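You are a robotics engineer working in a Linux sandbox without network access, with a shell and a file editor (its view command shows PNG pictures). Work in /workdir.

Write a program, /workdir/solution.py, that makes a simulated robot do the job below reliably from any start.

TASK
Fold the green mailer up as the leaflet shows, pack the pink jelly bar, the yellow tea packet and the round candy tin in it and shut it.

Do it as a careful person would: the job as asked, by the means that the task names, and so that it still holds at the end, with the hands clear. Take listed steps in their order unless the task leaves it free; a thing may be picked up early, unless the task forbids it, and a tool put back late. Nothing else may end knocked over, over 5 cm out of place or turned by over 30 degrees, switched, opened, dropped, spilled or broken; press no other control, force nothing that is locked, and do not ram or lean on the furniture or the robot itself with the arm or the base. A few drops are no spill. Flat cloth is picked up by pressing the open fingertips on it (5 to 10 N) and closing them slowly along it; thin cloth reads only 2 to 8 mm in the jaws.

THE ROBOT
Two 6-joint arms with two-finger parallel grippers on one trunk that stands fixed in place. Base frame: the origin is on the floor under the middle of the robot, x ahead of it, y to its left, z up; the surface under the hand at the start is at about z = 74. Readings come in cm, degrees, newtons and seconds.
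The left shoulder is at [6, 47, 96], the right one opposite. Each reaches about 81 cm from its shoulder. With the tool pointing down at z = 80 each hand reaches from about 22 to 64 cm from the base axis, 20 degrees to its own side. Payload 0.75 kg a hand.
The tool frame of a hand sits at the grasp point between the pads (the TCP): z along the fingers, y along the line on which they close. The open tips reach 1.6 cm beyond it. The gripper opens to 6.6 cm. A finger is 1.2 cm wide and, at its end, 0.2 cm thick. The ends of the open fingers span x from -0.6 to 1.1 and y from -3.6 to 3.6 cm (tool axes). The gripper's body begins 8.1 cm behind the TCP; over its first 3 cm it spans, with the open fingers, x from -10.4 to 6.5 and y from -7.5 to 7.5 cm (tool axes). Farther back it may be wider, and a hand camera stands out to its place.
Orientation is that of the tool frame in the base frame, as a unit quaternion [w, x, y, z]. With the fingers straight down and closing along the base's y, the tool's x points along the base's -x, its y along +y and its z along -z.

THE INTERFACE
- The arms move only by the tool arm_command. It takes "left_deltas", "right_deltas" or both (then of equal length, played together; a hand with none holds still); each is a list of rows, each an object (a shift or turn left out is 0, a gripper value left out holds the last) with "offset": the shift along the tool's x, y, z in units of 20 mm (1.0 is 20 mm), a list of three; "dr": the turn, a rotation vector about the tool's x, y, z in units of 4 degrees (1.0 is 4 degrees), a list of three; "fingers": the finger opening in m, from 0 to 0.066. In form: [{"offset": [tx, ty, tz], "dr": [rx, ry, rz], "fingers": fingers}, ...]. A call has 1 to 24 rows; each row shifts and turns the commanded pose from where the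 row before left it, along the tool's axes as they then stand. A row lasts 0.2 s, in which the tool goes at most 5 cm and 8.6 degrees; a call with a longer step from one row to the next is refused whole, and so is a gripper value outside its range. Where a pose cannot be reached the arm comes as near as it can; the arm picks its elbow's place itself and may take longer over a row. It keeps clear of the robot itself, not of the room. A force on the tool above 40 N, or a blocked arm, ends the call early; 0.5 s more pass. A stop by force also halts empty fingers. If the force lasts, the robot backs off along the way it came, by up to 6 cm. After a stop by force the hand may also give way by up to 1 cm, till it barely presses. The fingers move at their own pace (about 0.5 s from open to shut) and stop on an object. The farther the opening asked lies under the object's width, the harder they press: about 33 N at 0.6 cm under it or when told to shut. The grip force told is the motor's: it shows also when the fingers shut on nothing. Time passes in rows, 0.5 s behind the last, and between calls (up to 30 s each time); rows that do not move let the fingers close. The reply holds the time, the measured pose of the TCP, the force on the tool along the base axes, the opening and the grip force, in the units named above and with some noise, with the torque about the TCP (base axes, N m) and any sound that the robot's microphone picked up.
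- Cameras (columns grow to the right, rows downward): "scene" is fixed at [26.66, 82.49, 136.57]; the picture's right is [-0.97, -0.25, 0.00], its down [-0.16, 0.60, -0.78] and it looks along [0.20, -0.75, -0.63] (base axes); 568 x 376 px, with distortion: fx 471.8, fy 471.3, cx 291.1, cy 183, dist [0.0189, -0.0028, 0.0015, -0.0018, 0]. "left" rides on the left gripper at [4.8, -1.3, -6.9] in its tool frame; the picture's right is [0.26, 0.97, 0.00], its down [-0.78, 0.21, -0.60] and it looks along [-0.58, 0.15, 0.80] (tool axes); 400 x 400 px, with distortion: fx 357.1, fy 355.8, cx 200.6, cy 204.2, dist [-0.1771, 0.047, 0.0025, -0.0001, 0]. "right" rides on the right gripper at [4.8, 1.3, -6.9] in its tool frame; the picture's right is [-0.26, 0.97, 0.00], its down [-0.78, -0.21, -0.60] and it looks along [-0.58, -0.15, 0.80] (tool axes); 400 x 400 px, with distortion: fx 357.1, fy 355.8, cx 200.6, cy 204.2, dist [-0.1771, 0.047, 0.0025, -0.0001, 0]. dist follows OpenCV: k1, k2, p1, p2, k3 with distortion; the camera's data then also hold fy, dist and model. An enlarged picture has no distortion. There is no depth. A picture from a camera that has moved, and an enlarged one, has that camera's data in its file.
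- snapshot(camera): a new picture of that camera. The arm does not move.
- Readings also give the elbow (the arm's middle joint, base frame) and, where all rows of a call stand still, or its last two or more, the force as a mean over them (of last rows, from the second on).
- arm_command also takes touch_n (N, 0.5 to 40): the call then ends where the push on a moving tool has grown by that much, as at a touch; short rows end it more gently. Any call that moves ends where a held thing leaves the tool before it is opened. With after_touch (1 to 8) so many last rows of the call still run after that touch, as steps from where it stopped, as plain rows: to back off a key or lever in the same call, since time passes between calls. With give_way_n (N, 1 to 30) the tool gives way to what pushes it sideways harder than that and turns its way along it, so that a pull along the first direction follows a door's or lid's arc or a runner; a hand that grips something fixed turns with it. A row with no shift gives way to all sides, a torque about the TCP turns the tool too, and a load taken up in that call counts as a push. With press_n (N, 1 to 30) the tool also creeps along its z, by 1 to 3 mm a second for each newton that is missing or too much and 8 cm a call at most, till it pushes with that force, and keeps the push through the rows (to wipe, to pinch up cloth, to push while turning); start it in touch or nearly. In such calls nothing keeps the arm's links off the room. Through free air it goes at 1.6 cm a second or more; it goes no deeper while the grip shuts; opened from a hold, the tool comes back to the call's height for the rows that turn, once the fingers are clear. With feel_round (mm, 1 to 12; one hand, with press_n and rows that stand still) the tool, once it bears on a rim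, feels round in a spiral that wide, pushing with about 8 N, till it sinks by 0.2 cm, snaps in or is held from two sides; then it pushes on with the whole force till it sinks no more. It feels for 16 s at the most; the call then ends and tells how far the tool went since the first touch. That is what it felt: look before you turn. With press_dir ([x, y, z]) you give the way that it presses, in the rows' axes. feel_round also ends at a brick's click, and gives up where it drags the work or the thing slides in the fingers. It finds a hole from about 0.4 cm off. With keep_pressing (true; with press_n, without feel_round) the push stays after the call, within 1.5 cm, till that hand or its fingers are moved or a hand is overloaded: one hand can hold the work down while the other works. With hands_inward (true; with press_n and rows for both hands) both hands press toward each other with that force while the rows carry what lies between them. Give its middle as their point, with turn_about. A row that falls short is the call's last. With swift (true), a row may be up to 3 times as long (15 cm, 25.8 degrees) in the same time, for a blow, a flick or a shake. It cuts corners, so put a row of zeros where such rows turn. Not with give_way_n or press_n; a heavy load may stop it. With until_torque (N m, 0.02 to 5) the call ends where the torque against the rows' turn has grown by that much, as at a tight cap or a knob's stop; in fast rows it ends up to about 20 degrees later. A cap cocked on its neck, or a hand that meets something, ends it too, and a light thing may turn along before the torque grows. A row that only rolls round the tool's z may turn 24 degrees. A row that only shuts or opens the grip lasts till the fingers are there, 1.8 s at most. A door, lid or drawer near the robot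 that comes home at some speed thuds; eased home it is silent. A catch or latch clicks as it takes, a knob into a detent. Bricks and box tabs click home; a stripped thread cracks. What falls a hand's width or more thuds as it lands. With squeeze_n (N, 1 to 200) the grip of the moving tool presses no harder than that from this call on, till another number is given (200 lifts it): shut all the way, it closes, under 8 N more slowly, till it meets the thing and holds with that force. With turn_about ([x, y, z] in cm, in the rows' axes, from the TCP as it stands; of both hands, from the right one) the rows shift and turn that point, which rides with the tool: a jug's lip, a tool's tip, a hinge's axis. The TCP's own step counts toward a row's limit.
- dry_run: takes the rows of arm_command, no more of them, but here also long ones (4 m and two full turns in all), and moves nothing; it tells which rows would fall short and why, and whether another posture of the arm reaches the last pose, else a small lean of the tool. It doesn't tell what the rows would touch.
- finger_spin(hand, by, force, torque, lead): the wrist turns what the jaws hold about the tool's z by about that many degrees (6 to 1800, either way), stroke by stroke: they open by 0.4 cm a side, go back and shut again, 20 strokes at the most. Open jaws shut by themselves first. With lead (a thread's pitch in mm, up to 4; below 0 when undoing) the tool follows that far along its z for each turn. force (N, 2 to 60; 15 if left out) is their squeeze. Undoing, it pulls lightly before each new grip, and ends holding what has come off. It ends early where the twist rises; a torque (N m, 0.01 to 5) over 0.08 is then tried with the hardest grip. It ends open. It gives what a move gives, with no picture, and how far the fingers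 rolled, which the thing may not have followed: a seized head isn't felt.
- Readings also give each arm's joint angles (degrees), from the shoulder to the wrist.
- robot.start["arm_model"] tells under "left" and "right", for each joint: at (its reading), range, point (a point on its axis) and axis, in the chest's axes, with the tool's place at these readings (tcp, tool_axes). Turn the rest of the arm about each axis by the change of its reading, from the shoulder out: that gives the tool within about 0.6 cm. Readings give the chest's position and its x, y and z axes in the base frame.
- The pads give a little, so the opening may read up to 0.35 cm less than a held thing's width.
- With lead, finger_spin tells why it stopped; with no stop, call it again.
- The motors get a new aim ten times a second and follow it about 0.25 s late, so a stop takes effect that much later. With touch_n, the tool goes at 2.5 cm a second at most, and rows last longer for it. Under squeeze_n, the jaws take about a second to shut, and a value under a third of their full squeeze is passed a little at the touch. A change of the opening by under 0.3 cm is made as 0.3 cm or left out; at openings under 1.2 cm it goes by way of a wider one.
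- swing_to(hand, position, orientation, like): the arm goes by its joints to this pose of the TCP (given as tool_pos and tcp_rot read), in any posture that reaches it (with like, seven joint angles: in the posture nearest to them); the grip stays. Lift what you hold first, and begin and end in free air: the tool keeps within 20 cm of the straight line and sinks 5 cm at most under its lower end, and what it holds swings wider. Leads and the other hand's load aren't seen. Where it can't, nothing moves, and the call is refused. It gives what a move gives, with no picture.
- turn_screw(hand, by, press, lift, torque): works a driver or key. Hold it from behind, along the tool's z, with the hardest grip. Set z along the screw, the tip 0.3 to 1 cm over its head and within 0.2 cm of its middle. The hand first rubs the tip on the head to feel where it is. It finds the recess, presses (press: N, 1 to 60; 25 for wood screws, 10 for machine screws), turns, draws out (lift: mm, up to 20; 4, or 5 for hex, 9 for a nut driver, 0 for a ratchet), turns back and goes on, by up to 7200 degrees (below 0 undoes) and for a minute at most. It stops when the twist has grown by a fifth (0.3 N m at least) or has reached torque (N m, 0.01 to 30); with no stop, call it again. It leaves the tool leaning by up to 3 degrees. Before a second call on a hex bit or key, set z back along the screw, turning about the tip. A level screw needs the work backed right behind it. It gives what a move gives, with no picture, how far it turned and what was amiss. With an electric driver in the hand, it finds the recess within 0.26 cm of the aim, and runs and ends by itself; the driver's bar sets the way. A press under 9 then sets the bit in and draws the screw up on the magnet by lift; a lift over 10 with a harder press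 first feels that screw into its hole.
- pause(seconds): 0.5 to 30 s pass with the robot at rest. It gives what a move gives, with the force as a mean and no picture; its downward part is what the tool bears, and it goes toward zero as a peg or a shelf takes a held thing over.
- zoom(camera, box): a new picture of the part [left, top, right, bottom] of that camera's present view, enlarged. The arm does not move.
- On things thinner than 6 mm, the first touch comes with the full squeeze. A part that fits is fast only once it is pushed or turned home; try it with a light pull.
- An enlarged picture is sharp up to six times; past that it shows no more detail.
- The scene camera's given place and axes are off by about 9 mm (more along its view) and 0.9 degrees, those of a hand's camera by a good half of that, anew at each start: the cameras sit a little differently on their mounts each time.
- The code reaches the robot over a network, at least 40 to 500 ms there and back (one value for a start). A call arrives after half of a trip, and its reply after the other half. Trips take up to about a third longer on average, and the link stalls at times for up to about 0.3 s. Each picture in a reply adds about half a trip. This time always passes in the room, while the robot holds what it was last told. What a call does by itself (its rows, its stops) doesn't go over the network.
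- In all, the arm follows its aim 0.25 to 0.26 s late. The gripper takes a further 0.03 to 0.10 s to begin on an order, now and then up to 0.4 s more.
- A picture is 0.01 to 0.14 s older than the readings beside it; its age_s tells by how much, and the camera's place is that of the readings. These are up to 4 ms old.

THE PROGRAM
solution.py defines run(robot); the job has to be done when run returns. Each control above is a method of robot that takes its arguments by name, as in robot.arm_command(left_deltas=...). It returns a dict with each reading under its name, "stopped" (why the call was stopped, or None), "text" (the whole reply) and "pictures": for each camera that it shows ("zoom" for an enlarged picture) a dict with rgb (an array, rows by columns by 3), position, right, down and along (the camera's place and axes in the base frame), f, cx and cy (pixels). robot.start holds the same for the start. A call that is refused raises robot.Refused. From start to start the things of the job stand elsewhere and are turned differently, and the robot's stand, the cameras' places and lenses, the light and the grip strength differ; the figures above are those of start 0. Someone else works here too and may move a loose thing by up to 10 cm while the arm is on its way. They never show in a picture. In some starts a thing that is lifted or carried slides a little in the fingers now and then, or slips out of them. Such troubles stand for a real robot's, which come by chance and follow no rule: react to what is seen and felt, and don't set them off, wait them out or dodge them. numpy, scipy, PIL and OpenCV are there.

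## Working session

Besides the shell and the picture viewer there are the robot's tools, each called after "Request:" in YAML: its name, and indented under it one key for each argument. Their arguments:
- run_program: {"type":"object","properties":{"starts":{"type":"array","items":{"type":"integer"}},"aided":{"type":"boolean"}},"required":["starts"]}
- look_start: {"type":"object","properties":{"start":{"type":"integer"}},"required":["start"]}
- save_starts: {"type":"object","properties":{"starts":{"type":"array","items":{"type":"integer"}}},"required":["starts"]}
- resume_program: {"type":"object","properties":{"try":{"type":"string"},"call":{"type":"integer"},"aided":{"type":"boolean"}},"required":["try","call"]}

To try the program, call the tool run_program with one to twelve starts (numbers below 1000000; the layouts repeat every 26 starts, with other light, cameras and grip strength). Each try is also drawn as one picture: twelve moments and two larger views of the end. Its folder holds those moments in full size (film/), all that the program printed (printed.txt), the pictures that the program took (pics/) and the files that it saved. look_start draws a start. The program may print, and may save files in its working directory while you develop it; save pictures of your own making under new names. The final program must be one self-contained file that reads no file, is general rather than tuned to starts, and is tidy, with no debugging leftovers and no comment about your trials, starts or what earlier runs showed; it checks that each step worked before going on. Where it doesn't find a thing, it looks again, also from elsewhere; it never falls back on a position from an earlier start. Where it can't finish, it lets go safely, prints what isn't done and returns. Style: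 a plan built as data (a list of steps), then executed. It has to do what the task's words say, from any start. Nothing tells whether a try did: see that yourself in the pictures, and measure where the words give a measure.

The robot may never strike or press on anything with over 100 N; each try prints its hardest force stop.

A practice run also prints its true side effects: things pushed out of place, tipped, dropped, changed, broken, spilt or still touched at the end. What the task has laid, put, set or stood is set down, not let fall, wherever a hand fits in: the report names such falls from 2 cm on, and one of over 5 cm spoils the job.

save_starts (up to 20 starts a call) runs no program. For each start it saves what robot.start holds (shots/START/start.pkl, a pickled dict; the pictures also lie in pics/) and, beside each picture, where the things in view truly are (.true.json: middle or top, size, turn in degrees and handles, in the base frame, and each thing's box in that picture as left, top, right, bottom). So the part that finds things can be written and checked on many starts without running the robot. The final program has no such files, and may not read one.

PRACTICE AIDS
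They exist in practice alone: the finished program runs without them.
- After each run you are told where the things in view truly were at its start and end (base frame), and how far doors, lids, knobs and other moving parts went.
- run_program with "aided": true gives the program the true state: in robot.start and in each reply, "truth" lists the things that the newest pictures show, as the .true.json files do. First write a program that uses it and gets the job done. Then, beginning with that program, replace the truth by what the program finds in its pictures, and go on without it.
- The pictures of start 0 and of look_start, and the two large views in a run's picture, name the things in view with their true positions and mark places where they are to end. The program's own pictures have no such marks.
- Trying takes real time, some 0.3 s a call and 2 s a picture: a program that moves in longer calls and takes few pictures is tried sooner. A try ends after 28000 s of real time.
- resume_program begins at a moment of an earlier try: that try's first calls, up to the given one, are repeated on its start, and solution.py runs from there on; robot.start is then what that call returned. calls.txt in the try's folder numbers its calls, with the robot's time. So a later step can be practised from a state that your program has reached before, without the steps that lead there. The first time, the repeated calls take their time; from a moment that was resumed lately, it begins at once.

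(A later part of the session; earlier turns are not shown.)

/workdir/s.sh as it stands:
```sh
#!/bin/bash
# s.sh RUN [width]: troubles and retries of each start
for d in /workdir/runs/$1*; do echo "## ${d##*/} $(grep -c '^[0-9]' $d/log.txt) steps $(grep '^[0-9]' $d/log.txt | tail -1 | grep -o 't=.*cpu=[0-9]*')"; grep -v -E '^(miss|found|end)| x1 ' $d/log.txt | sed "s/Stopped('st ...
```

Request:
run_program:
  starts: [0,6,1,3,21,4,9,10]
  aided: true

```text
start 0: the program ran to its end; ended at 1123 s after 478 calls; force stops 12, the hardest at 40 N; side effects: none; picture: runs/062_start0/film.png
truly, at the start (base frame, cm): green mailer middle [44.8, 21.1, 74.1], turned -78.0 degrees; pink jelly bar middle [45.3, -14.3, 75.8], turned -87.0 degrees; green mailer inside top [45.2, 21.1, 74.3], turned -78.0 degrees; yellow tea packet middle [52.9, -13.9, 75.8], turned -87.0 degrees; round candy tin middle [36.9, -14.7, 75.8], turned -87.0 degrees; green mailer front wall middle [37.0, 19.3, 74.1], turned to -0.0 degrees (shut 90.0, open 0.0); green mailer left front ear middle [34.9, 29.3, 74.1], turned to -0.0 degrees (shut 90.0, open 0.0); green mailer left outer wall middle [42.4, 32.0, 74.1], turned to -0.0 degrees (shut 90.0, open 0.0); green mailer left wall top middle [41.7, 35.2, 74.1], turned to -0.0 degrees (shut 90.0, open 0.0); preserves board middle [44.7, -14.3, 74.4], turned -87.0 degrees; green mailer left inner wall middle [41.0, 38.3, 74.1], turned to -0.0 degrees (shut 90.0, open 0.0); green mailer back wall middle [52.7, 22.8, 74.1], turned to -0.0 degrees (shut 90.0, open 0.0); green mailer left back ear middle [50.3, 32.8, 74.1], turned to 0.0 degrees (shut 90.0, open 0.0); green mailer right front ear middle [39.3, 9.3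, 74.1], turned to -0.0 degrees (shut 90.0, open 0.0); green mailer right outer wall middle [47.2, 10.1, 74.1], turned to -0.0 degrees (shut 90.0, open 0.0); green mailer right wall top middle [47.9, 6.9, 74.1], turned to -0.0 degrees (shut 90.0, open 0.0)
truly, at the end (base frame, cm): green mailer middle [52.0, 4.2, 74.1], turned -78.0 degrees; pink jelly bar middle [45.3, -14.3, 75.8], turned -87.0 degrees; green mailer inside top [52.4, 4.3, 74.3], turned -78.0 degrees; yellow tea packet middle [52.9, -13.9, 75.8], turned -87.0 degrees; round candy tin middle [36.9, -14.7, 75.8], turned -87.0 degrees; preserves board middle [44.7, -14.3, 74.4], turned -87.0 degrees; green mailer right front ear middle [50.7, -4.3, 77.0], turned to 89.4 degrees (shut 90.0, open 0.0); green mailer right wall top middle [53.6, -3.7, 80.0], turned to 80.3 degrees (shut 90.0, open 0.0); green mailer right outer wall middle [53.7, -4.0, 77.1], turned to 89.6 degrees (shut 90.0, open 0.0); green mailer right inner wall middle [53.6, -3.3, 77.2], turned to 98.9 degrees (shut 90.0, open 0.0); green mailer right lid wing middle [59.9, -3.7, 84.9], turned to 0.4 degrees (shut 90.0, open 0.0); green mailer front wall middle [46.9, 3.1, 77.0], turned to 88.0 degrees (shut 90.0, open 0.0)
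truly, parts that move: green mailer front wall turns from 90 (shut) to 0 (open) degrees: -0 at the start, -0 to 137.9 on the way, 88 at the end; green mailer left front ear turns from 90 (shut) to 0 (open) degrees: -0 at the start, -5.1 to 169.3 on the way, 89.7 at the end; green mailer left outer wall turns from 90 (shut) to 0 (open) degrees: -0 at the start, -1.8 to 90.5 on the way, 51.6 at the end; green mailer left wall top turns from 90 (shut) to 0 (open) degrees: -0 at the start, -0.2 to 99.1 on the way, 57 at the end; green mailer left inner wall turns from 90 (shut) to 0 (open) degrees: -0 at the start, -1.2 to 10.1 on the way, 1.2 at the end; green mailer back wall turns from 90 (shut) to 0 (open) degrees: -0 at the start, -0 to 156.7 on the way, 89.9 at the end; green mailer left back ear turns from 90 (shut) to 0 (open) degrees: 0 at the start, -28.9 to 168.9 on the way, 89.4 at the end; green mailer right front ear turns from 90 (shut) to 0 (open) degrees: -0 at the start, -5.1 to 170.2 on the way, 89.4 at the end

start 6: the program ran to its end; ended at 1323 s after 601 calls; force stops 8, the hardest at 40 N; side effects: none; picture: runs/062_start6/film.png
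truly, at the start (base frame, cm): green mailer middle [32.1, 3.1, 74.1], turned -98.0 degrees; pink jelly bar middle [38.9, -23.8, 75.8], turned -78.0 degrees; green mailer inside top [32.5, 3.0, 74.3], turned -98.0 degrees; yellow tea packet middle [46.3, -22.3, 75.8], turned -78.0 degrees; round candy tin middle [30.6, -25.5, 75.8], turned -78.0 degrees; preserves board middle [38.3, -24.0, 74.4], turned -78.0 degrees; green mailer back wall middle [40.1, 2.0, 74.1], turned to -0.0 degrees (shut 90.0, open 0.0); green mailer left back ear middle [41.3, 12.1, 74.1], turned to 0.0 degrees (shut 90.0, open 0.0); green mailer front wall middle [24.2, 4.2, 74.1], turned to -0.0 degrees (shut 90.0, open 0.0); green mailer left outer wall middle [33.6, 14.2, 74.1], turned to -0.0 degrees (shut 90.0, open 0.0); green mailer right inner wall middle [29.7, -14.4, 74.1], turned to -0.0 degrees (shut 90.0, open 0.0); green mailer right back ear middle [38.5, -8.1, 74.1], turned to 0.0 degrees (shut 90.0, open 0.0); green mailer right outer wall middle [30.6, -8.1, 74.1], turned to -0.0 degrees (shut 90.0, open 0.0); green mailer lid middle [47.9, 0.9, 74.1], turned to -0.0 degrees (shut 90.0, open 0.0); green mailer left wall top middle [34.1, 17.4, 74.1], turned to -0.0 degrees (shut 90.0, open 0.0); green mailer left front ear middle [25.7, 14.3, 74.1], turned to -0.0 degrees (shut 90.0, open 0.0)
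truly, at the end (base frame, cm): green mailer middle [37.9, 3.7, 74.1], turned -62.0 degrees; preserves board middle [38.3, -24.0, 74.4], turned -78.0 degrees; green mailer right wall top middle [41.7, -3.4, 80.0], turned to 79.8 degrees (shut 90.0, open 0.0); green mailer right outer wall middle [41.9, -3.7, 77.1], turned to 89.6 degrees (shut 90.0, open 0.0); green mailer right inner wall middle [41.6, -3.0, 77.3], turned to 99.4 degrees (shut 90.0, open 0.0); green mailer front wall middle [33.4, 1.2, 77.0], turned to 89.1 degrees (shut 90.0, open 0.0); green mailer tuck flap middle [33.6, 1.4, 76.9], turned to 88.2 degrees (shut 90.0, open 0.0); green mailer lid middle [38.0, 3.7, 79.7], turned to 91.4 degrees (shut 90.0, open 0.0)
truly, parts that move: green mailer back wall turns from 90 (shut) to 0 (open) degrees: -0 at the start, -2.3 to 152.1 on the way, 91.3 at the end; green mailer left back ear turns from 90 (shut) to 0 (open) degrees: 0 at the start, -17.7 to 168.7 on the way, 89.5 at the end; green mailer front wall turns from 90 (shut) to 0 (open) degrees: -0 at the start, -0 to 130.2 on the way, 89.1 at the end; green mailer left outer wall turns from 90 (shut) to 0 (open) degrees: -0 at the start, -1.7 to 90.6 on the way, 89.6 at the end; green mailer right inner wall turns from 90 (shut) to 0 (open) degrees: -0 at the start, -0.1 to 111.6 on the way, 99.4 at the end; green mailer right back ear turns from 90 (shut) to 0 (open) degrees: 0 at the start, -39.9 to 162.8 on the way, 89.5 at the end; green mailer right outer wall turns from 90 (shut) to 0 (open) degrees: -0 at the start, -0.2 to 90.4 on the way, 89.6 at the end; green mailer lid turns from 90 (shut) to 0 (open) degrees: -0 at the start, -33.5 to 91.4 on the way, 91.4 at the end

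start 1: the program ran to its end; ended at 1298 s after 594 calls; force stops 0; side effects: none; picture: runs/062_start1/film.png
truly, at the start (base frame, cm): green mailer middle [32.7, 6.1, 74.1], turned -99.0 degrees; pink jelly bar middle [41.6, -24.5, 75.8], turned -90.0 degrees; green mailer inside top [33.1, 6.1, 74.3], turned -99.0 degrees; yellow tea packet middle [49.2, -24.5, 75.8], turned -90.0 degrees; round candy tin middle [33.2, -24.5, 75.8], turned -90.0 degrees; preserves board middle [41.0, -24.5, 74.4], turned -90.0 degrees; green mailer front wall middle [24.8, 7.5, 74.1], turned to -0.0 degrees (shut 90.0, open 0.0); green mailer right front ear middle [23.2, -2.7, 74.1], turned to -0.0 degrees (shut 90.0, open 0.0); green mailer right outer wall middle [30.8, -5.0, 74.1], turned to -0.0 degrees (shut 90.0, open 0.0); green mailer back wall middle [40.6, 4.8, 74.1], turned to -0.0 degrees (shut 90.0, open 0.0); green mailer right wall top middle [30.3, -8.1, 74.1], turned to -0.0 degrees (shut 90.0, open 0.0); green mailer right back ear middle [38.8, -5.2, 74.1], turned to 0.0 degrees (shut 90.0, open 0.0); green mailer left front ear middle [26.6, 17.5, 74.1], turned to -0.0 degrees (shut 90.0, open 0.0); green mailer left outer wall middle [34.5, 17.2, 74.1], turned to -0.0 degrees (shut 90.0, open 0.0); green mailer right inner wall middle [29.8, -11.2, 74.1], turned to -0.0 degrees (shut 90.0, open 0.0); green mailer left back ear middle [42.2, 15.0, 74.1], turned to 0.0 degrees (shut 90.0, open 0.0)
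truly, at the end (base frame, cm): preserves board middle [40.9, -24.5, 74.4], turned -90.0 degrees; green mailer right wall top middle [41.9, -3.6, 80.0], turned to 80.1 degrees (shut 90.0, open 0.0); green mailer right outer wall middle [42.0, -3.9, 77.1], turned to 89.6 degrees (shut 90.0, open 0.0); green mailer right inner wall middle [41.7, -3.3, 77.2], turned to 99.1 degrees (shut 90.0, open 0.0); green mailer right lid wing middle [41.5, -2.8, 77.6], turned to 91.5 degrees (shut 90.0, open 0.0); green mailer front wall middle [33.4, 0.8, 77.0], turned to 89.2 degrees (shut 90.0, open 0.0); green mailer tuck flap middle [33.7, 1.0, 76.9], turned to 88.2 degrees (shut 90.0, open 0.0); green mailer lid middle [37.9, 3.4, 79.7], turned to 91.4 degrees (shut 90.0, open 0.0)
truly, parts that move: green mailer front wall turns from 90 (shut) to 0 (open) degrees: -0 at the start, -0 to 138.6 on the way, 89.2 at the end; green mailer right front ear turns from 90 (shut) to 0 (open) degrees: -0 at the start, -6 to 172 on the way, 89.4 at the end; green mailer right outer wall turns from 90 (shut) to 0 (open) degrees: -0 at the start, -0.3 to 90.4 on the way, 89.6 at the end; green mailer back wall turns from 90 (shut) to 0 (open) degrees: -0 at the start, -0 to 154.9 on the way, 91.3 at the end; green mailer right wall top turns from 90 (shut) to 0 (open) degrees: -0 at the start, -0.9 to 99 on the way, 80.1 at the end; green mailer right back ear turns from 90 (shut) to 0 (open) degrees: 0 at the start, -49.8 to 169 on the way, 89.5 at the end; green mailer left front ear turns from 90 (shut) to 0 (open) degrees: -0 at the start, -6 to 172 on the way, 89.4 at the end; green mailer left outer wall turns from 90 (shut) to 0 (open) degrees: -0 at the start, -1.2 to 90.4 on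 the way, 89.6 at the end

start 3: the program ran to its end; ended at 435 s after 188 calls; force stops 0; side effects: none; picture: runs/062_start3/film.png
truly, at the start (base frame, cm): green mailer middle [37.0, 21.5, 74.1], turned -79.0 degrees; pink jelly bar middle [49.7, -9.5, 75.8], turned 112.0 degrees; green mailer inside top [37.4, 21.6, 74.3], turned -79.0 degrees; yellow tea packet middle [42.7, -12.3, 75.8], turned 112.0 degrees; round candy tin middle [57.5, -6.3, 75.8], turned 112.0 degrees; green mailer right inner wall middle [40.3, 4.2, 74.1], turned to -0.0 degrees (shut 90.0, open 0.0); preserves board middle [50.3, -9.2, 74.4], turned 112.0 degrees; green mailer front wall middle [29.1, 20.0, 74.1], turned to -0.0 degrees (shut 90.0, open 0.0); green mailer right front ear middle [31.2, 10.0, 74.1], turned to -0.0 degrees (shut 90.0, open 0.0); green mailer right wall top middle [39.7, 7.3, 74.1], turned to -0.0 degrees (shut 90.0, open 0.0); green mailer right outer wall middle [39.1, 10.5, 74.1], turned to -0.0 degrees (shut 90.0, open 0.0); green mailer left front ear middle [27.3, 30.1, 74.1], turned to -0.0 degrees (shut 90.0, open 0.0); green mailer back wall middle [44.9, 23.0, 74.1], turned to -0.0 degrees (shut 90.0, open 0.0); green mailer right back ear middle [46.7, 12.9, 74.1], turned to 0.0 degrees (shut 90.0, open 0.0); green mailer left outer wall middle [34.9, 32.6, 74.1], turned to -0.0 degrees (shut 90.0, open 0.0); green mailer left wall top middle [34.3, 35.7, 74.1], turned to -0.0 degrees (shut 90.0, open 0.0)
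truly, at the end (base frame, cm): green mailer middle [37.6, 18.9, 74.2], turned -85.0 degrees; pink jelly bar middle [49.7, -9.5, 75.8], turned 112.0 degrees; green mailer inside top [38.0, 18.9, 74.3], turned -85.0 degrees; yellow tea packet middle [42.7, -12.3, 75.8], turned 112.0 degrees; round candy tin middle [57.5, -6.3, 75.8], turned 112.0 degrees; green mailer left inner wall middle [36.0, 36.4, 74.2], turned to -0.2 degrees (shut 90.0, open 0.0); green mailer left wall top middle [36.3, 33.3, 74.2], turned to -0.3 degrees (shut 90.0, open 0.0); green mailer left front ear middle [28.8, 28.4, 74.2], turned to 0.4 degrees (shut 90.0, open 0.0); green mailer left outer wall middle [36.6, 30.1, 74.2], turned to 0.5 degrees (shut 90.0, open 0.0); green mailer left back ear middle [44.6, 29.8, 74.2], turned to 0.5 degrees (shut 90.0, open 0.0); preserves board middle [50.3, -9.2, 74.4], turned 112.0 degrees; green mailer front wall middle [29.6, 18.2, 74.2], turned to 0.1 degrees (shut 90.0, open 0.0); green mailer right inner wall middle [39.2, 1.3, 74.2], turned to -0.0 degrees (shut 90.0, open 0.0); green mailer left lid wing middle [52.7, 29.6, 74.2], turned to 0.3 degrees (shut 90.0, open 0.0); green mailer right wall top middle [38.9, 4.4, 74.2], turned to 0.5 degrees (shut 90.0, open 0.0); green mailer back wall middle [45.7, 19.6, 74.2], turned to 0.1 degrees (shut 90.0, open 0.0)
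truly, parts that move: green mailer right inner wall turns from 90 (shut) to 0 (open) degrees: -0 at the start, -0 to -0 on the way, -0 at the end; green mailer front wall turns from 90 (shut) to 0 (open) degrees: -0 at the start, -0 to 3.3 on the way, 0.1 at the end; green mailer right front ear turns from 90 (shut) to 0 (open) degrees: -0 at the start, -0 to 0.1 on the way, 0 at the end; green mailer right wall top turns from 90 (shut) to 0 (open) degrees: -0 at the start, -0 to 0.7 on the way, 0.5 at the end; green mailer right outer wall turns from 90 (shut) to 0 (open) degrees: -0 at the start, -0 to 0.4 on the way, 0.1 at the end; green mailer left front ear turns from 90 (shut) to 0 (open) degrees: -0 at the start, -0 to 0.4 on the way, 0.4 at the end; green mailer back wall turns from 90 (shut) to 0 (open) degrees: -0 at the start, -0 to 0.3 on the way, 0.1 at the end; green mailer right back ear turns from 90 (shut) to 0 (open) degrees: 0 at the start, 0 to 0.1 on the way, 0.1 at the end

start 21: the program ran to its end; ended at 1174 s after 580 calls; force stops 2, the hardest at 40 N; side effects: none; picture: runs/062_start21/film.png
truly, at the start (base frame, cm): green mailer middle [38.9, 12.0, 74.1], turned -67.0 degrees; pink jelly bar middle [41.5, -23.4, 75.8], turned -107.0 degrees; green mailer inside top [39.3, 12.1, 74.3], turned -67.0 degrees; yellow tea packet middle [48.8, -25.6, 75.8], turned -107.0 degrees; round candy tin middle [33.5, -20.8, 75.8], turned -107.0 degrees; green mailer front wall middle [31.5, 8.9, 74.1], turned to -0.0 degrees (shut 90.0, open 0.0); green mailer left front ear middle [27.6, 18.4, 74.1], turned to -0.0 degrees (shut 90.0, open 0.0); green mailer right front ear middle [35.6, -0.5, 74.1], turned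 to -0.0 degrees (shut 90.0, open 0.0); green mailer left outer wall middle [34.5, 22.4, 74.1], turned to -0.0 degrees (shut 90.0, open 0.0); preserves board middle [41.0, -23.2, 74.4], turned -107.0 degrees; green mailer right outer wall middle [43.3, 1.6, 74.1], turned to -0.0 degrees (shut 90.0, open 0.0); green mailer back wall middle [46.3, 15.1, 74.1], turned to -0.0 degrees (shut 90.0, open 0.0); green mailer left wall top middle [33.3, 25.3, 74.1], turned to -0.0 degrees (shut 90.0, open 0.0); green mailer right wall top middle [44.5, -1.4, 74.1], turned to -0.0 degrees (shut 90.0, open 0.0); green mailer left back ear middle [42.2, 24.5, 74.1], turned to 0.0 degrees (shut 90.0, open 0.0); green mailer right back ear middle [50.2, 5.6, 74.1], turned to 0.0 degrees (shut 90.0, open 0.0)
truly, at the end (base frame, cm): green mailer middle [37.3, 3.0, 74.1], turned -61.0 degrees; preserves board middle [41.0, -23.2, 74.4], turned -107.0 degrees; green mailer right wall top middle [41.2, -4.0, 80.0], turned to 79.0 degrees (shut 90.0, open 0.0); green mailer right outer wall middle [41.4, -4.3, 77.1], turned to 89.6 degrees (shut 90.0, open 0.0); green mailer right inner wall middle [41.0, -3.7, 77.3], turned to 100.2 degrees (shut 90.0, open 0.0); green mailer front wall middle [32.8, 0.5, 77.0], turned to 89.2 degrees (shut 90.0, open 0.0); green mailer tuck flap middle [33.0, 0.7, 76.9], turned to 88.1 degrees (shut 90.0, open 0.0); green mailer lid middle [37.3, 3.0, 79.7], turned to 91.4 degrees (shut 90.0, open 0.0); green mailer back wall middle [41.8, 5.5, 77.1], turned to 91.2 degrees (shut 90.0, open 0.0)
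truly, parts that move: green mailer front wall turns from 90 (shut) to 0 (open) degrees: -0 at the start, -0 to 139.3 on the way, 89.2 at the end; green mailer left front ear turns from 90 (shut) to 0 (open) degrees: -0 at the start, -7.6 to 169 on the way, 89.5 at the end; green mailer right front ear turns from 90 (shut) to 0 (open) degrees: -0 at the start, -7.6 to 168.8 on the way, 89.5 at the end; green mailer left outer wall turns from 90 (shut) to 0 (open) degrees: -0 at the start, -2.1 to 90.7 on the way, 89.6 at the end; green mailer right outer wall turns from 90 (shut) to 0 (open) degrees: -0 at the start, -0.4 to 90.4 on the way, 89.6 at the end; green mailer back wall turns from 90 (shut) to 0 (open) degrees: -0 at the start, -0 to 152.8 on the way, 91.2 at the end; green mailer left wall top turns from 90 (shut) to 0 (open) degrees: -0 at the start, -0.2 to 98.7 on the way, 79.6 at the end; green mailer right wall top turns from 90 (shut) to 0 (open) degrees: -0 at the start, -0.8 to 98.7 on the way, 79 at the end

start 4: the program ran to its end; ended at 1216 s after 537 calls; force stops 0; side effects: none; picture: runs/062_start4/film.png
truly, at the start (base frame, cm): green mailer middle [38.6, 15.4, 74.1], turned -78.0 degrees; pink jelly bar middle [43.7, -19.2, 75.8], turned -87.0 degrees; green mailer inside top [39.0, 15.5, 74.3], turned -78.0 degrees; yellow tea packet middle [51.2, -18.8, 75.8], turned -87.0 degrees; round candy tin middle [35.3, -19.6, 75.8], turned -87.0 degrees; preserves board middle [43.1, -19.2, 74.4], turned -87.0 degrees; green mailer right inner wall middle [42.2, -1.8, 74.1], turned to -0.0 degrees (shut 90.0, open 0.0); green mailer front wall middle [30.7, 13.8, 74.1], turned to -0.0 degrees (shut 90.0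, open 0.0); green mailer right wall top middle [41.5, 1.2, 74.1], turned to -0.0 degrees (shut 90.0, open 0.0); green mailer right front ear middle [32.9, 3.8, 74.1], turned to -0.0 degrees (shut 90.0, open 0.0); green mailer left front ear middle [28.8, 23.9, 74.1], turned to -0.0 degrees (shut 90.0, open 0.0); green mailer right outer wall middle [40.9, 4.4, 74.1], turned to -0.0 degrees (shut 90.0, open 0.0); green mailer left outer wall middle [36.3, 26.4, 74.1], turned to -0.0 degrees (shut 90.0, open 0.0); green mailer back wall middle [46.5, 17.1, 74.1], turned to -0.0 degrees (shut 90.0, open 0.0); green mailer left wall top middle [35.7, 29.6, 74.1], turned to -0.0 degrees (shut 90.0, open 0.0); green mailer right back ear middle [48.4, 7.0, 74.1], turned to 0.0 degrees (shut 90.0, open 0.0)
truly, at the end (base frame, cm): green mailer middle [36.9, 1.8, 74.1], turned -61.0 degrees; preserves board middle [43.0, -19.2, 74.4], turned -87.0 degrees; green mailer right wall top middle [40.7, -5.3, 80.0], turned to 80.3 degrees (shut 90.0, open 0.0); green mailer right outer wall middle [40.9, -5.6, 77.1], turned to 89.6 degrees (shut 90.0, open 0.0); green mailer right inner wall middle [40.5, -4.9, 77.2], turned to 98.9 degrees (shut 90.0, open 0.0); green mailer front wall middle [32.3, -0.7, 77.0], turned to 89.2 degrees (shut 90.0, open 0.0); green mailer tuck flap middle [32.6, -0.6, 76.9], turned to 88.1 degrees (shut 90.0, open 0.0); green mailer lid middle [36.9, 1.8, 79.7], turned to 91.5 degrees (shut 90.0, open 0.0); green mailer back wall middle [41.3, 4.2, 77.1], turned to 91.2 degrees (shut 90.0, open 0.0); green mailer left wall top middle [33.0, 8.8, 80.0], turned to 82.3 degrees (shut 90.0, open 0.0); green mailer left lid wing middle [33.5, 8.0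, 77.6], turned to 92.9 degrees (shut 90.0, open 0.0)
truly, parts that move: green mailer right inner wall turns from 90 (shut) to 0 (open) degrees: -0 at the start, -0 to 111.6 on the way, 98.9 at the end; green mailer front wall turns from 90 (shut) to 0 (open) degrees: -0 at the start, -0 to 138 on the way, 89.2 at the end; green mailer right wall top turns from 90 (shut) to 0 (open) degrees: -0 at the start, -0.8 to 98.8 on the way, 80.3 at the end; green mailer right front ear turns from 90 (shut) to 0 (open) degrees: -0 at the start, -5.5 to 169.2 on the way, 89.4 at the end; green mailer left front ear turns from 90 (shut) to 0 (open) degrees: -0 at the start, -5.5 to 168.5 on the way, 89.4 at the end; green mailer right outer wall turns from 90 (shut) to 0 (open) degrees: -0 at the start, -0.6 to 90.5 on the way, 89.6 at the end; green mailer left outer wall turns from 90 (shut) to 0 (open) degrees: -0 at the start, -0.9 to 90.4 on the way, 89.6 at the end; green mailer back wall turns from 90 (shut) to 0 (open) degrees: -0 at the start, -0 to 151.6 on the way, 91.2 at the end

start 9: the program ran to its end; ended at 1308 s after 572 calls; force stops 1, the hardest at 40 N; side effects: none; picture: runs/062_start9/film.png
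truly, at the start (base frame, cm): green mailer middle [32.5, 19.3, 74.1], turned -84.0 degrees; pink jelly bar middle [39.1, -17.3, 75.8], turned 88.0 degrees; green mailer inside top [32.9, 19.4, 74.3], turned -84.0 degrees; yellow tea packet middle [31.5, -17.0, 75.8], turned 88.0 degrees; round candy tin middle [47.5, -17.7, 75.8], turned 88.0 degrees; green mailer back wall middle [40.5, 20.1, 74.1], turned to -0.0 degrees (shut 90.0, open 0.0); green mailer right back ear middle [41.3, 9.9, 74.1], turned to 0.0 degrees (shut 90.0, open 0.0); green mailer right outer wall middle [33.5, 8.1, 74.1], turned to -0.0 degrees (shut 90.0, open 0.0); preserves board middle [39.7, -17.4, 74.4], turned 88.0 degrees; green mailer lid middle [48.3, 20.9, 74.1], turned to -0.0 degrees (shut 90.0, open 0.0); green mailer right wall top middle [33.9, 4.9, 74.1], turned to -0.0 degrees (shut 90.0, open 0.0); green mailer right lid wing middle [49.3, 11.6, 74.1], turned to 0.0 degrees (shut 90.0, open 0.0); green mailer right inner wall middle [34.2, 1.8, 74.1], turned to -0.0 degrees (shut 90.0, open 0.0); green mailer front wall middle [24.5, 18.6, 74.1], turned to -0.0 degrees (shut 90.0, open 0.0); green mailer left back ear middle [39.4, 30.3, 74.1], turned to 0.0 degrees (shut 90.0, open 0.0); green mailer right front ear middle [25.6, 8.4, 74.1], turned to -0.0 degrees (shut 90.0, open 0.0)
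truly, at the end (base frame, cm): preserves board middle [39.7, -17.4, 74.4], turned 88.0 degrees; napkin middle [36.1, 72.0, 75.6], its own corners [[27.4, 76.1, 74.5], [38.9, 80.6, 74.6], [41.9, 65.7, 77.3], [34.6, 62.8, 74.4]], 37% lying open; green mailer right wall top middle [41.5, -0.6, 80.0], turned to 78.1 degrees (shut 90.0, open 0.0); green mailer right outer wall middle [41.7, -0.9, 77.1], turned to 89.6 degrees (shut 90.0, open 0.0); green mailer right inner wall middle [41.4, -0.2, 77.3], turned to 101.1 degrees (shut 90.0, open 0.0); green mailer front wall middle [33.2, 4.0, 77.0], turned to 89.1 degrees (shut 90.0, open 0.0); green mailer tuck flap middle [33.4, 4.2, 76.9], turned to 88.2 degrees (shut 90.0, open 0.0); green mailer left wall top middle [33.9, 13.5, 80.0], turned to 80.4 degrees (shut 90.0, open 0.0); green mailer lid middle [37.8, 6.5, 79.7], turned to 91.4 degrees (shut 90.0, open 0.0); green mailer left outer wall middle [33.8, 13.8, 77.1], turned to 89.6 degrees (shut 90.0, open 0.0); green mailer left inner wall middle [34.1, 13.2, 77.2], turned to 98.8 degrees (shut 90.0, open 0.0); green mailer left lid wing middle [34.4, 12.8, 77.6], turned to 91.6 degrees (shut 90.0, open 0.0)
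truly, parts that move: green mailer back wall turns from 90 (shut) to 0 (open) degrees: -0 at the start, -0 to 152 on the way, 91.3 at the end; green mailer right back ear turns from 90 (shut) to 0 (open) degrees: 0 at the start, -39.9 to 164 on the way, 89.5 at the end; green mailer right outer wall turns from 90 (shut) to 0 (open) degrees: -0 at the start, -0.1 to 90.4 on the way, 89.6 at the end; green mailer lid turns from 90 (shut) to 0 (open) degrees: -0 at the start, -36.5 to 91.4 on the way, 91.4 at the end; green mailer right wall top turns from 90 (shut) to 0 (open) degrees: -0 at the start, -0.8 to 99.1 on the way, 78.1 at the end; green mailer right lid wing turns from 90 (shut) to 0 (open) degrees: 0 at the start, -5 to 172 on the way, 92.2 at the end; green mailer right inner wall turns from 90 (shut) to 0 (open) degrees: -0 at the start, -0 to 111.1 on the way, 101.1 at the end; green mailer front wall turns from 90 (shut) to 0 (open) degrees: -0 at the start, -0 to 139 on the way, 89.1 at the end

start 10: the program ran to its end; ended at 763 s after 327 calls; force stops 1, the hardest at 40 N; side effects: gift left back ear is still touched; picture: runs/062_start10/film.png
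truly, at the start (base frame, cm): green mailer middle [30.9, 19.2, 74.1], turned -100.0 degrees; pink jelly bar middle [37.1, -17.4, 75.8], turned -93.0 degrees; green mailer inside top [31.3, 19.1, 74.3], turned -100.0 degrees; yellow tea packet middle [44.7, -17.8, 75.8], turned -93.0 degrees; round candy tin middle [28.7, -17.1, 75.8], turned -93.0 degrees; preserves board middle [36.5, -17.4, 74.4], turned -93.0 degrees; green mailer right inner wall middle [27.7, 1.8, 74.1], turned to -0.0 degrees (shut 90.0, open 0.0); green mailer back wall middle [38.8, 17.7, 74.1], turned to -0.0 degrees (shut 90.0, open 0.0); green mailer right outer wall middle [28.9, 8.1, 74.1], turned to -0.0 degrees (shut 90.0, open 0.0); green mailer right wall top middle [28.3, 4.9, 74.1], turned to -0.0 degrees (shut 90.0, open 0.0); green mailer front wall middle [23.0, 20.6, 74.1], turned to -0.0 degrees (shut 90.0, open 0.0); green mailer right back ear middle [36.9, 7.7, 74.1], turned to 0.0 degrees (shut 90.0, open 0.0); green mailer right front ear middle [21.3, 10.5, 74.1], turned to -0.0 degrees (shut 90.0, open 0.0); green mailer left outer wall middle [32.9, 30.3, 74.1], turned to -0.0 degrees (shut 90.0, open 0.0); green mailer left back ear middle [40.5, 27.8, 74.1], turned to 0.0 degrees (shut 90.0, open 0.0); green mailer lid middle [46.6, 16.3, 74.1], turned to -0.0 degrees (shut 90.0, open 0.0)
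truly, at the end (base frame, cm): green mailer middle [27.0, 44.5, 86.0], turned 3.0 degrees; pink jelly bar middle [37.1, -17.4, 75.8], turned -93.0 degrees; yellow tea packet middle [44.7, -17.8, 75.8], turned -93.0 degrees; round candy tin middle [28.7, -17.1, 75.8], turned -93.0 degrees; green mailer left back ear middle [23.2, 48.0, 95.8], turned to 19.0 degrees (shut 90.0, open 0.0); green mailer left outer wall middle [20.5, 44.1, 95.3], turned to -3.6 degrees (shut 90.0, open 0.0); green mailer left lid wing middle [30.3, 46.5, 99.5], turned to 10.7 degrees (shut 90.0, open 0.0); green mailer back wall middle [29.1, 48.9, 87.6], turned to 105.9 degrees (shut 90.0, open 0.0); green mailer left inner wall middle [16.7, 43.9, 100.4], turned to 0.9 degrees (shut 90.0, open 0.0); green mailer lid middle [35.5, 47.1, 91.9], turned to -0.8 degrees (shut 90.0, open 0.0); green mailer left front ear middle [23.7, 38.1, 95.9], turned to 0.1 degrees (shut 90.0, open 0.0); green mailer front wall middle [29.5, 38.3, 87.5], turned to 67.2 degrees (shut 90.0, open 0.0); green mailer tuck flap middle [41.6, 45.5, 95.9], turned to -0.9 degrees (shut 90.0, open 0.0); green mailer right back ear middle [34.7, 50.4, 79.5], turned to -32.3 degrees (shut 90.0, open 0.0); green mailer right lid wing middle [40.7, 47.4, 84.2], turned to -1.1 degrees (shut 90.0, open 0.0); green mailer right outer wall middle [33.4, 44.8, 76.8], turned to 2.6 degrees (shut 90.0, open 0.0)
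truly, parts that move: green mailer right inner wall turns from 90 (shut) to 0 (open) degrees: -0 at the start, -0 to 1 on the way, 0.6 at the end; green mailer back wall turns from 90 (shut) to 0 (open) degrees: -0 at the start, -0 to 159.1 on the way, 105.9 at the end; green mailer right outer wall turns from 90 (shut) to 0 (open) degrees: -0 at the start, -0.3 to 2.6 on the way, 2.6 at the end; green mailer right wall top turns from 90 (shut) to 0 (open) degrees: -0 at the start, -0.8 to 0.5 on the way, -0.3 at the end; green mailer front wall turns from 90 (shut) to 0 (open) degrees: -0 at the start, -0 to 134.7 on the way, 67.2 at the end; green mailer right back ear turns from 90 (shut) to 0 (open) degrees: 0 at the start, -67.9 to 0.5 on the way, -32.3 at the end; green mailer right front ear turns from 90 (shut) to 0 (open) degrees: -0 at the start, -12 to 0.1 on the way, -1.1 at the end; green mailer left outer wall turns from 90 (shut) to 0 (open) degrees: -0 at the start, -6.5 to 2.6 on the way, -3.6 at the end
```

```bash
cd /workdir; wc -l src/*.py; cat kin.txt | cut -c1-200 | head -80
```

```text
   128 src/arm.py
   312 src/cell.py
   257 src/dev.py
   172 src/fit.py
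   145 src/look.py
   159 src/model.py
   186 src/motion.py
   328 src/ops.py
   468 src/task.py
   350 src/vision.py
  2505 total
0 sim913 cpu26 gap0.4@11 s2 d11 t10 !10:left singular [ -58.   24.  126.  166.    6.@[hold, make_room]
1 sim875 cpu25 gap0.4@8 s2s2 d10 t7 
2 sim896 cpu24 gap0.3@8 s2 d10 t11 10:-0.4(r.reach-0.4,r.board-0.4,c.board-0.1)
3 sim891 cpu23 gap0.4@11 s2 d9 t8 !10:left keep-out@[hold, make_room]
4 sim857 cpu25 gap0.5@11  d9 t9 
5 sim879 cpu26 gap0.4@11 s2 d11 t9 4:-0.3(l.roll-0.1,l.leaflet-0.3)
6 sim897 cpu24 gap0.3@8 s2s2 d10 t7 
7 sim851 cpu23 gap0.3@11 s2 d10 t8 
8 sim866 cpu23 gap0.1@11 s2 d10 t8 
9 sim934 cpu24 gap0.5@11 s2 d12 t11 
10 sim886 cpu24 gap0.2@11 s2 d11 t9 
11 sim856 cpu23 gap0.3@8  d10 t9 
12 sim982 cpu28 gap0.3@8 s2s2 d15 t13 4:-1.1(l.roll-1.1,l.leaflet-0.8,c.board-0.2)
13 sim922 cpu26 gap0.3@11 s2 d15 t10 
14 sim837 cpu19 gap0.4@11  d8 t8 
15 sim886 cpu18 gap0.6@11 s2 d10 t9 
16 sim879 cpu19 gap0.4@11 s2 d9 t9 
17 sim904 cpu25 gap0.2@11 s2 d12 t10 14:-0.2(r.reach-0.2)
18 sim891 cpu21 gap0.6@8 s2 d11 t10 
19 sim874 cpu18 gap0.4@11 s2s2 d9 t7 
20 sim918 cpu20 gap0.3@11 s2 d12 t10 
21 sim887 cpu21 gap0.5@8 s2 d10 t9 
22 sim964 cpu24 gap0.5@8 s2s2s2 d12 t10 !1:right does not reach@[slide, lift] 1:-5.3(r.reach-0.8,r.j2-5.3) 4:-0.2(r.board-0.2,c.board-0.3)
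23 sim907 cpu22 gap0.4@11 s2 d13 t9 4:-1.1(l.roll-1.0,l.leaflet-1.1,c.board-0.1)
24 sim909 cpu19 gap0.1@8 s2 d12 t10 
25 sim886 cpu20 gap0.4@8 s2 d12 t9 10:-0.5(l.pitch-0.5,c.board-0.7)
```

```bash
cd /workdir; ./s.sh 062 | cut -c1-220 | head -120
```

```text
## 062_start0 12 steps t=1107 cpu=100
 ! 84 front panel stands at 2 degrees) []
 ! 102 front panel stands at 8 degrees) []
1 [55] start front walls fold x3 [41 17 -1] f=25
 ! 242 left hand does not reach) [fold_ears, work, hold]
6 [236] fold right ears in x2 [36 15 1] rfe=94 rbe=96
 ! 374 40N l row 7 [roll_side]
 ! 392 Stopped(stopped in row 7 (left hand): force on tool passed its limit at 40 N (readings are from after stop) (hand on other 
 ! 410 Stopped(stopped in row 8 (left hand): force on tool passed its limit at 40 N (readings are from after stop) (hand on other 
 ! 429 40N l row 7 [roll_side]
 ! 450 40N l row 8 [roll_side]
 ! 469 40N l row 7 [roll_side]
11 [358] roll left side wall in a FAILED [50 4 9] lo=53 lt=16 li=47
## 062_start1 21 steps t=1285 cpu=114
 ! 106 front panel stands at 1 degrees) []
 ! 124 front panel stands at 1 degrees) []
 ! 142 front panel stands at 0 degrees) []
 ! 160 front panel stands at 3 degrees) []
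1 [53] start front walls fold x5 [33 18 22] f=25
## 062_start10 6 steps t=745 cpu=188
 ! 82 front panel stands at 1 degrees) []
 ! 100 front panel stands at 16 degrees) []
1 [54] start front walls fold x3 [35 17 9] f=16
 ! 180 back panel stands at 79 degrees) []
4 [141] fold back wall up x2 [ 34 15 -11] b=92
 ! 245 40N l row 4 [fold_ears, work, play]
 ! 264 mailer is not seen well) [check, look]
 ! 279 mailer is not seen well) [check, look]
 ! 294 mailer is not seen well) [check, look]
 ! 309 mailer is not seen well) [check, look]
 ! 324 mailer is not seen well) [check, look]
5 [218] fold left ears in FAILED [40 16 -6] lbe=-35
## 062_start21 21 steps t=1162 cpu=110
 ! 83 front panel stands at 11 degrees) []
1 [54] start front walls fold x2 [36 14 12] f=30
 ! 188 back panel stands at 79 degrees) []
4 [149] fold back wall up x2 [ 35 12 -11] b=89
 ! 307 40N r row 2 [roll_side]
 ! 348 right outer panel stands at 71 degrees) []
8 [294] roll right side wall in x3 [42 6 14] ro=90 rt=81 ri=98
 ! 403 40N l row 6 [roll_side]
11 [395] roll left side wall in a x2 [45 -2 4] lo=90 lt=81 li=98
## 062_start3 2 steps t=422 cpu=41
 ! 83 front panel stands at 0 degrees) []
 ! 113 front panel stands at 1 degrees) []
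 ! 131 front panel stands at 0 degrees) []
 ! 149 front panel stands at 1 degrees) []
 ! 167 front panel stands at 1 degrees) []
 ! 185 front panel stands at 0 degrees) []
1 [55] start front walls fold FAILED [38 19 5] 
## 062_start4 21 steps t=1203 cpu=101
 ! 71 front panel stands at 1 degrees) []
1 [53] start front walls fold x2 [38 16 11] f=27
 ! 169 back panel stands at 77 degrees) []
4 [127] fold back wall up x2 [ 37 15 -12] b=88
## 062_start6 21 steps t=1310 cpu=111
 ! 106 front panel stands at 7 degrees) []
1 [53] start front walls fold x2 [33 7 15] f=29
 ! 132 40N l row 5 [crease_front]
2 [125] fold front wall up x2 [36 8 24] f=69
 ! 253 Stopped(a hand fell short) [fold_ears, work, hold]
6 [245] fold right ears in x2 [44 11 -9] rfe=93 rbe=89
 ! 360 40N l row 7 [roll_side]
 ! 378 40N l row 7 [roll_side]
 ! 397 40N l row 7 [roll_side]
 ! 416 40N l row 8 [roll_side]
11 [345] roll left side wall in a x5 [48 2 10] lo=90 lt=81 li=98
## 062_start9 21 steps t=1294 cpu=103
 ! 83 front panel stands at 1 degrees) []
 ! 101 front panel stands at 15 degrees) []
1 [55] start front walls fold x3 [33 19 17] f=28
 ! 298 40N r row 2 [roll_side]
 ! 343 right outer panel stands at 72 degrees) []
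8 [285] roll right side wall in x3 [39 4 -1] ro=90 rt=81 ri=98
```

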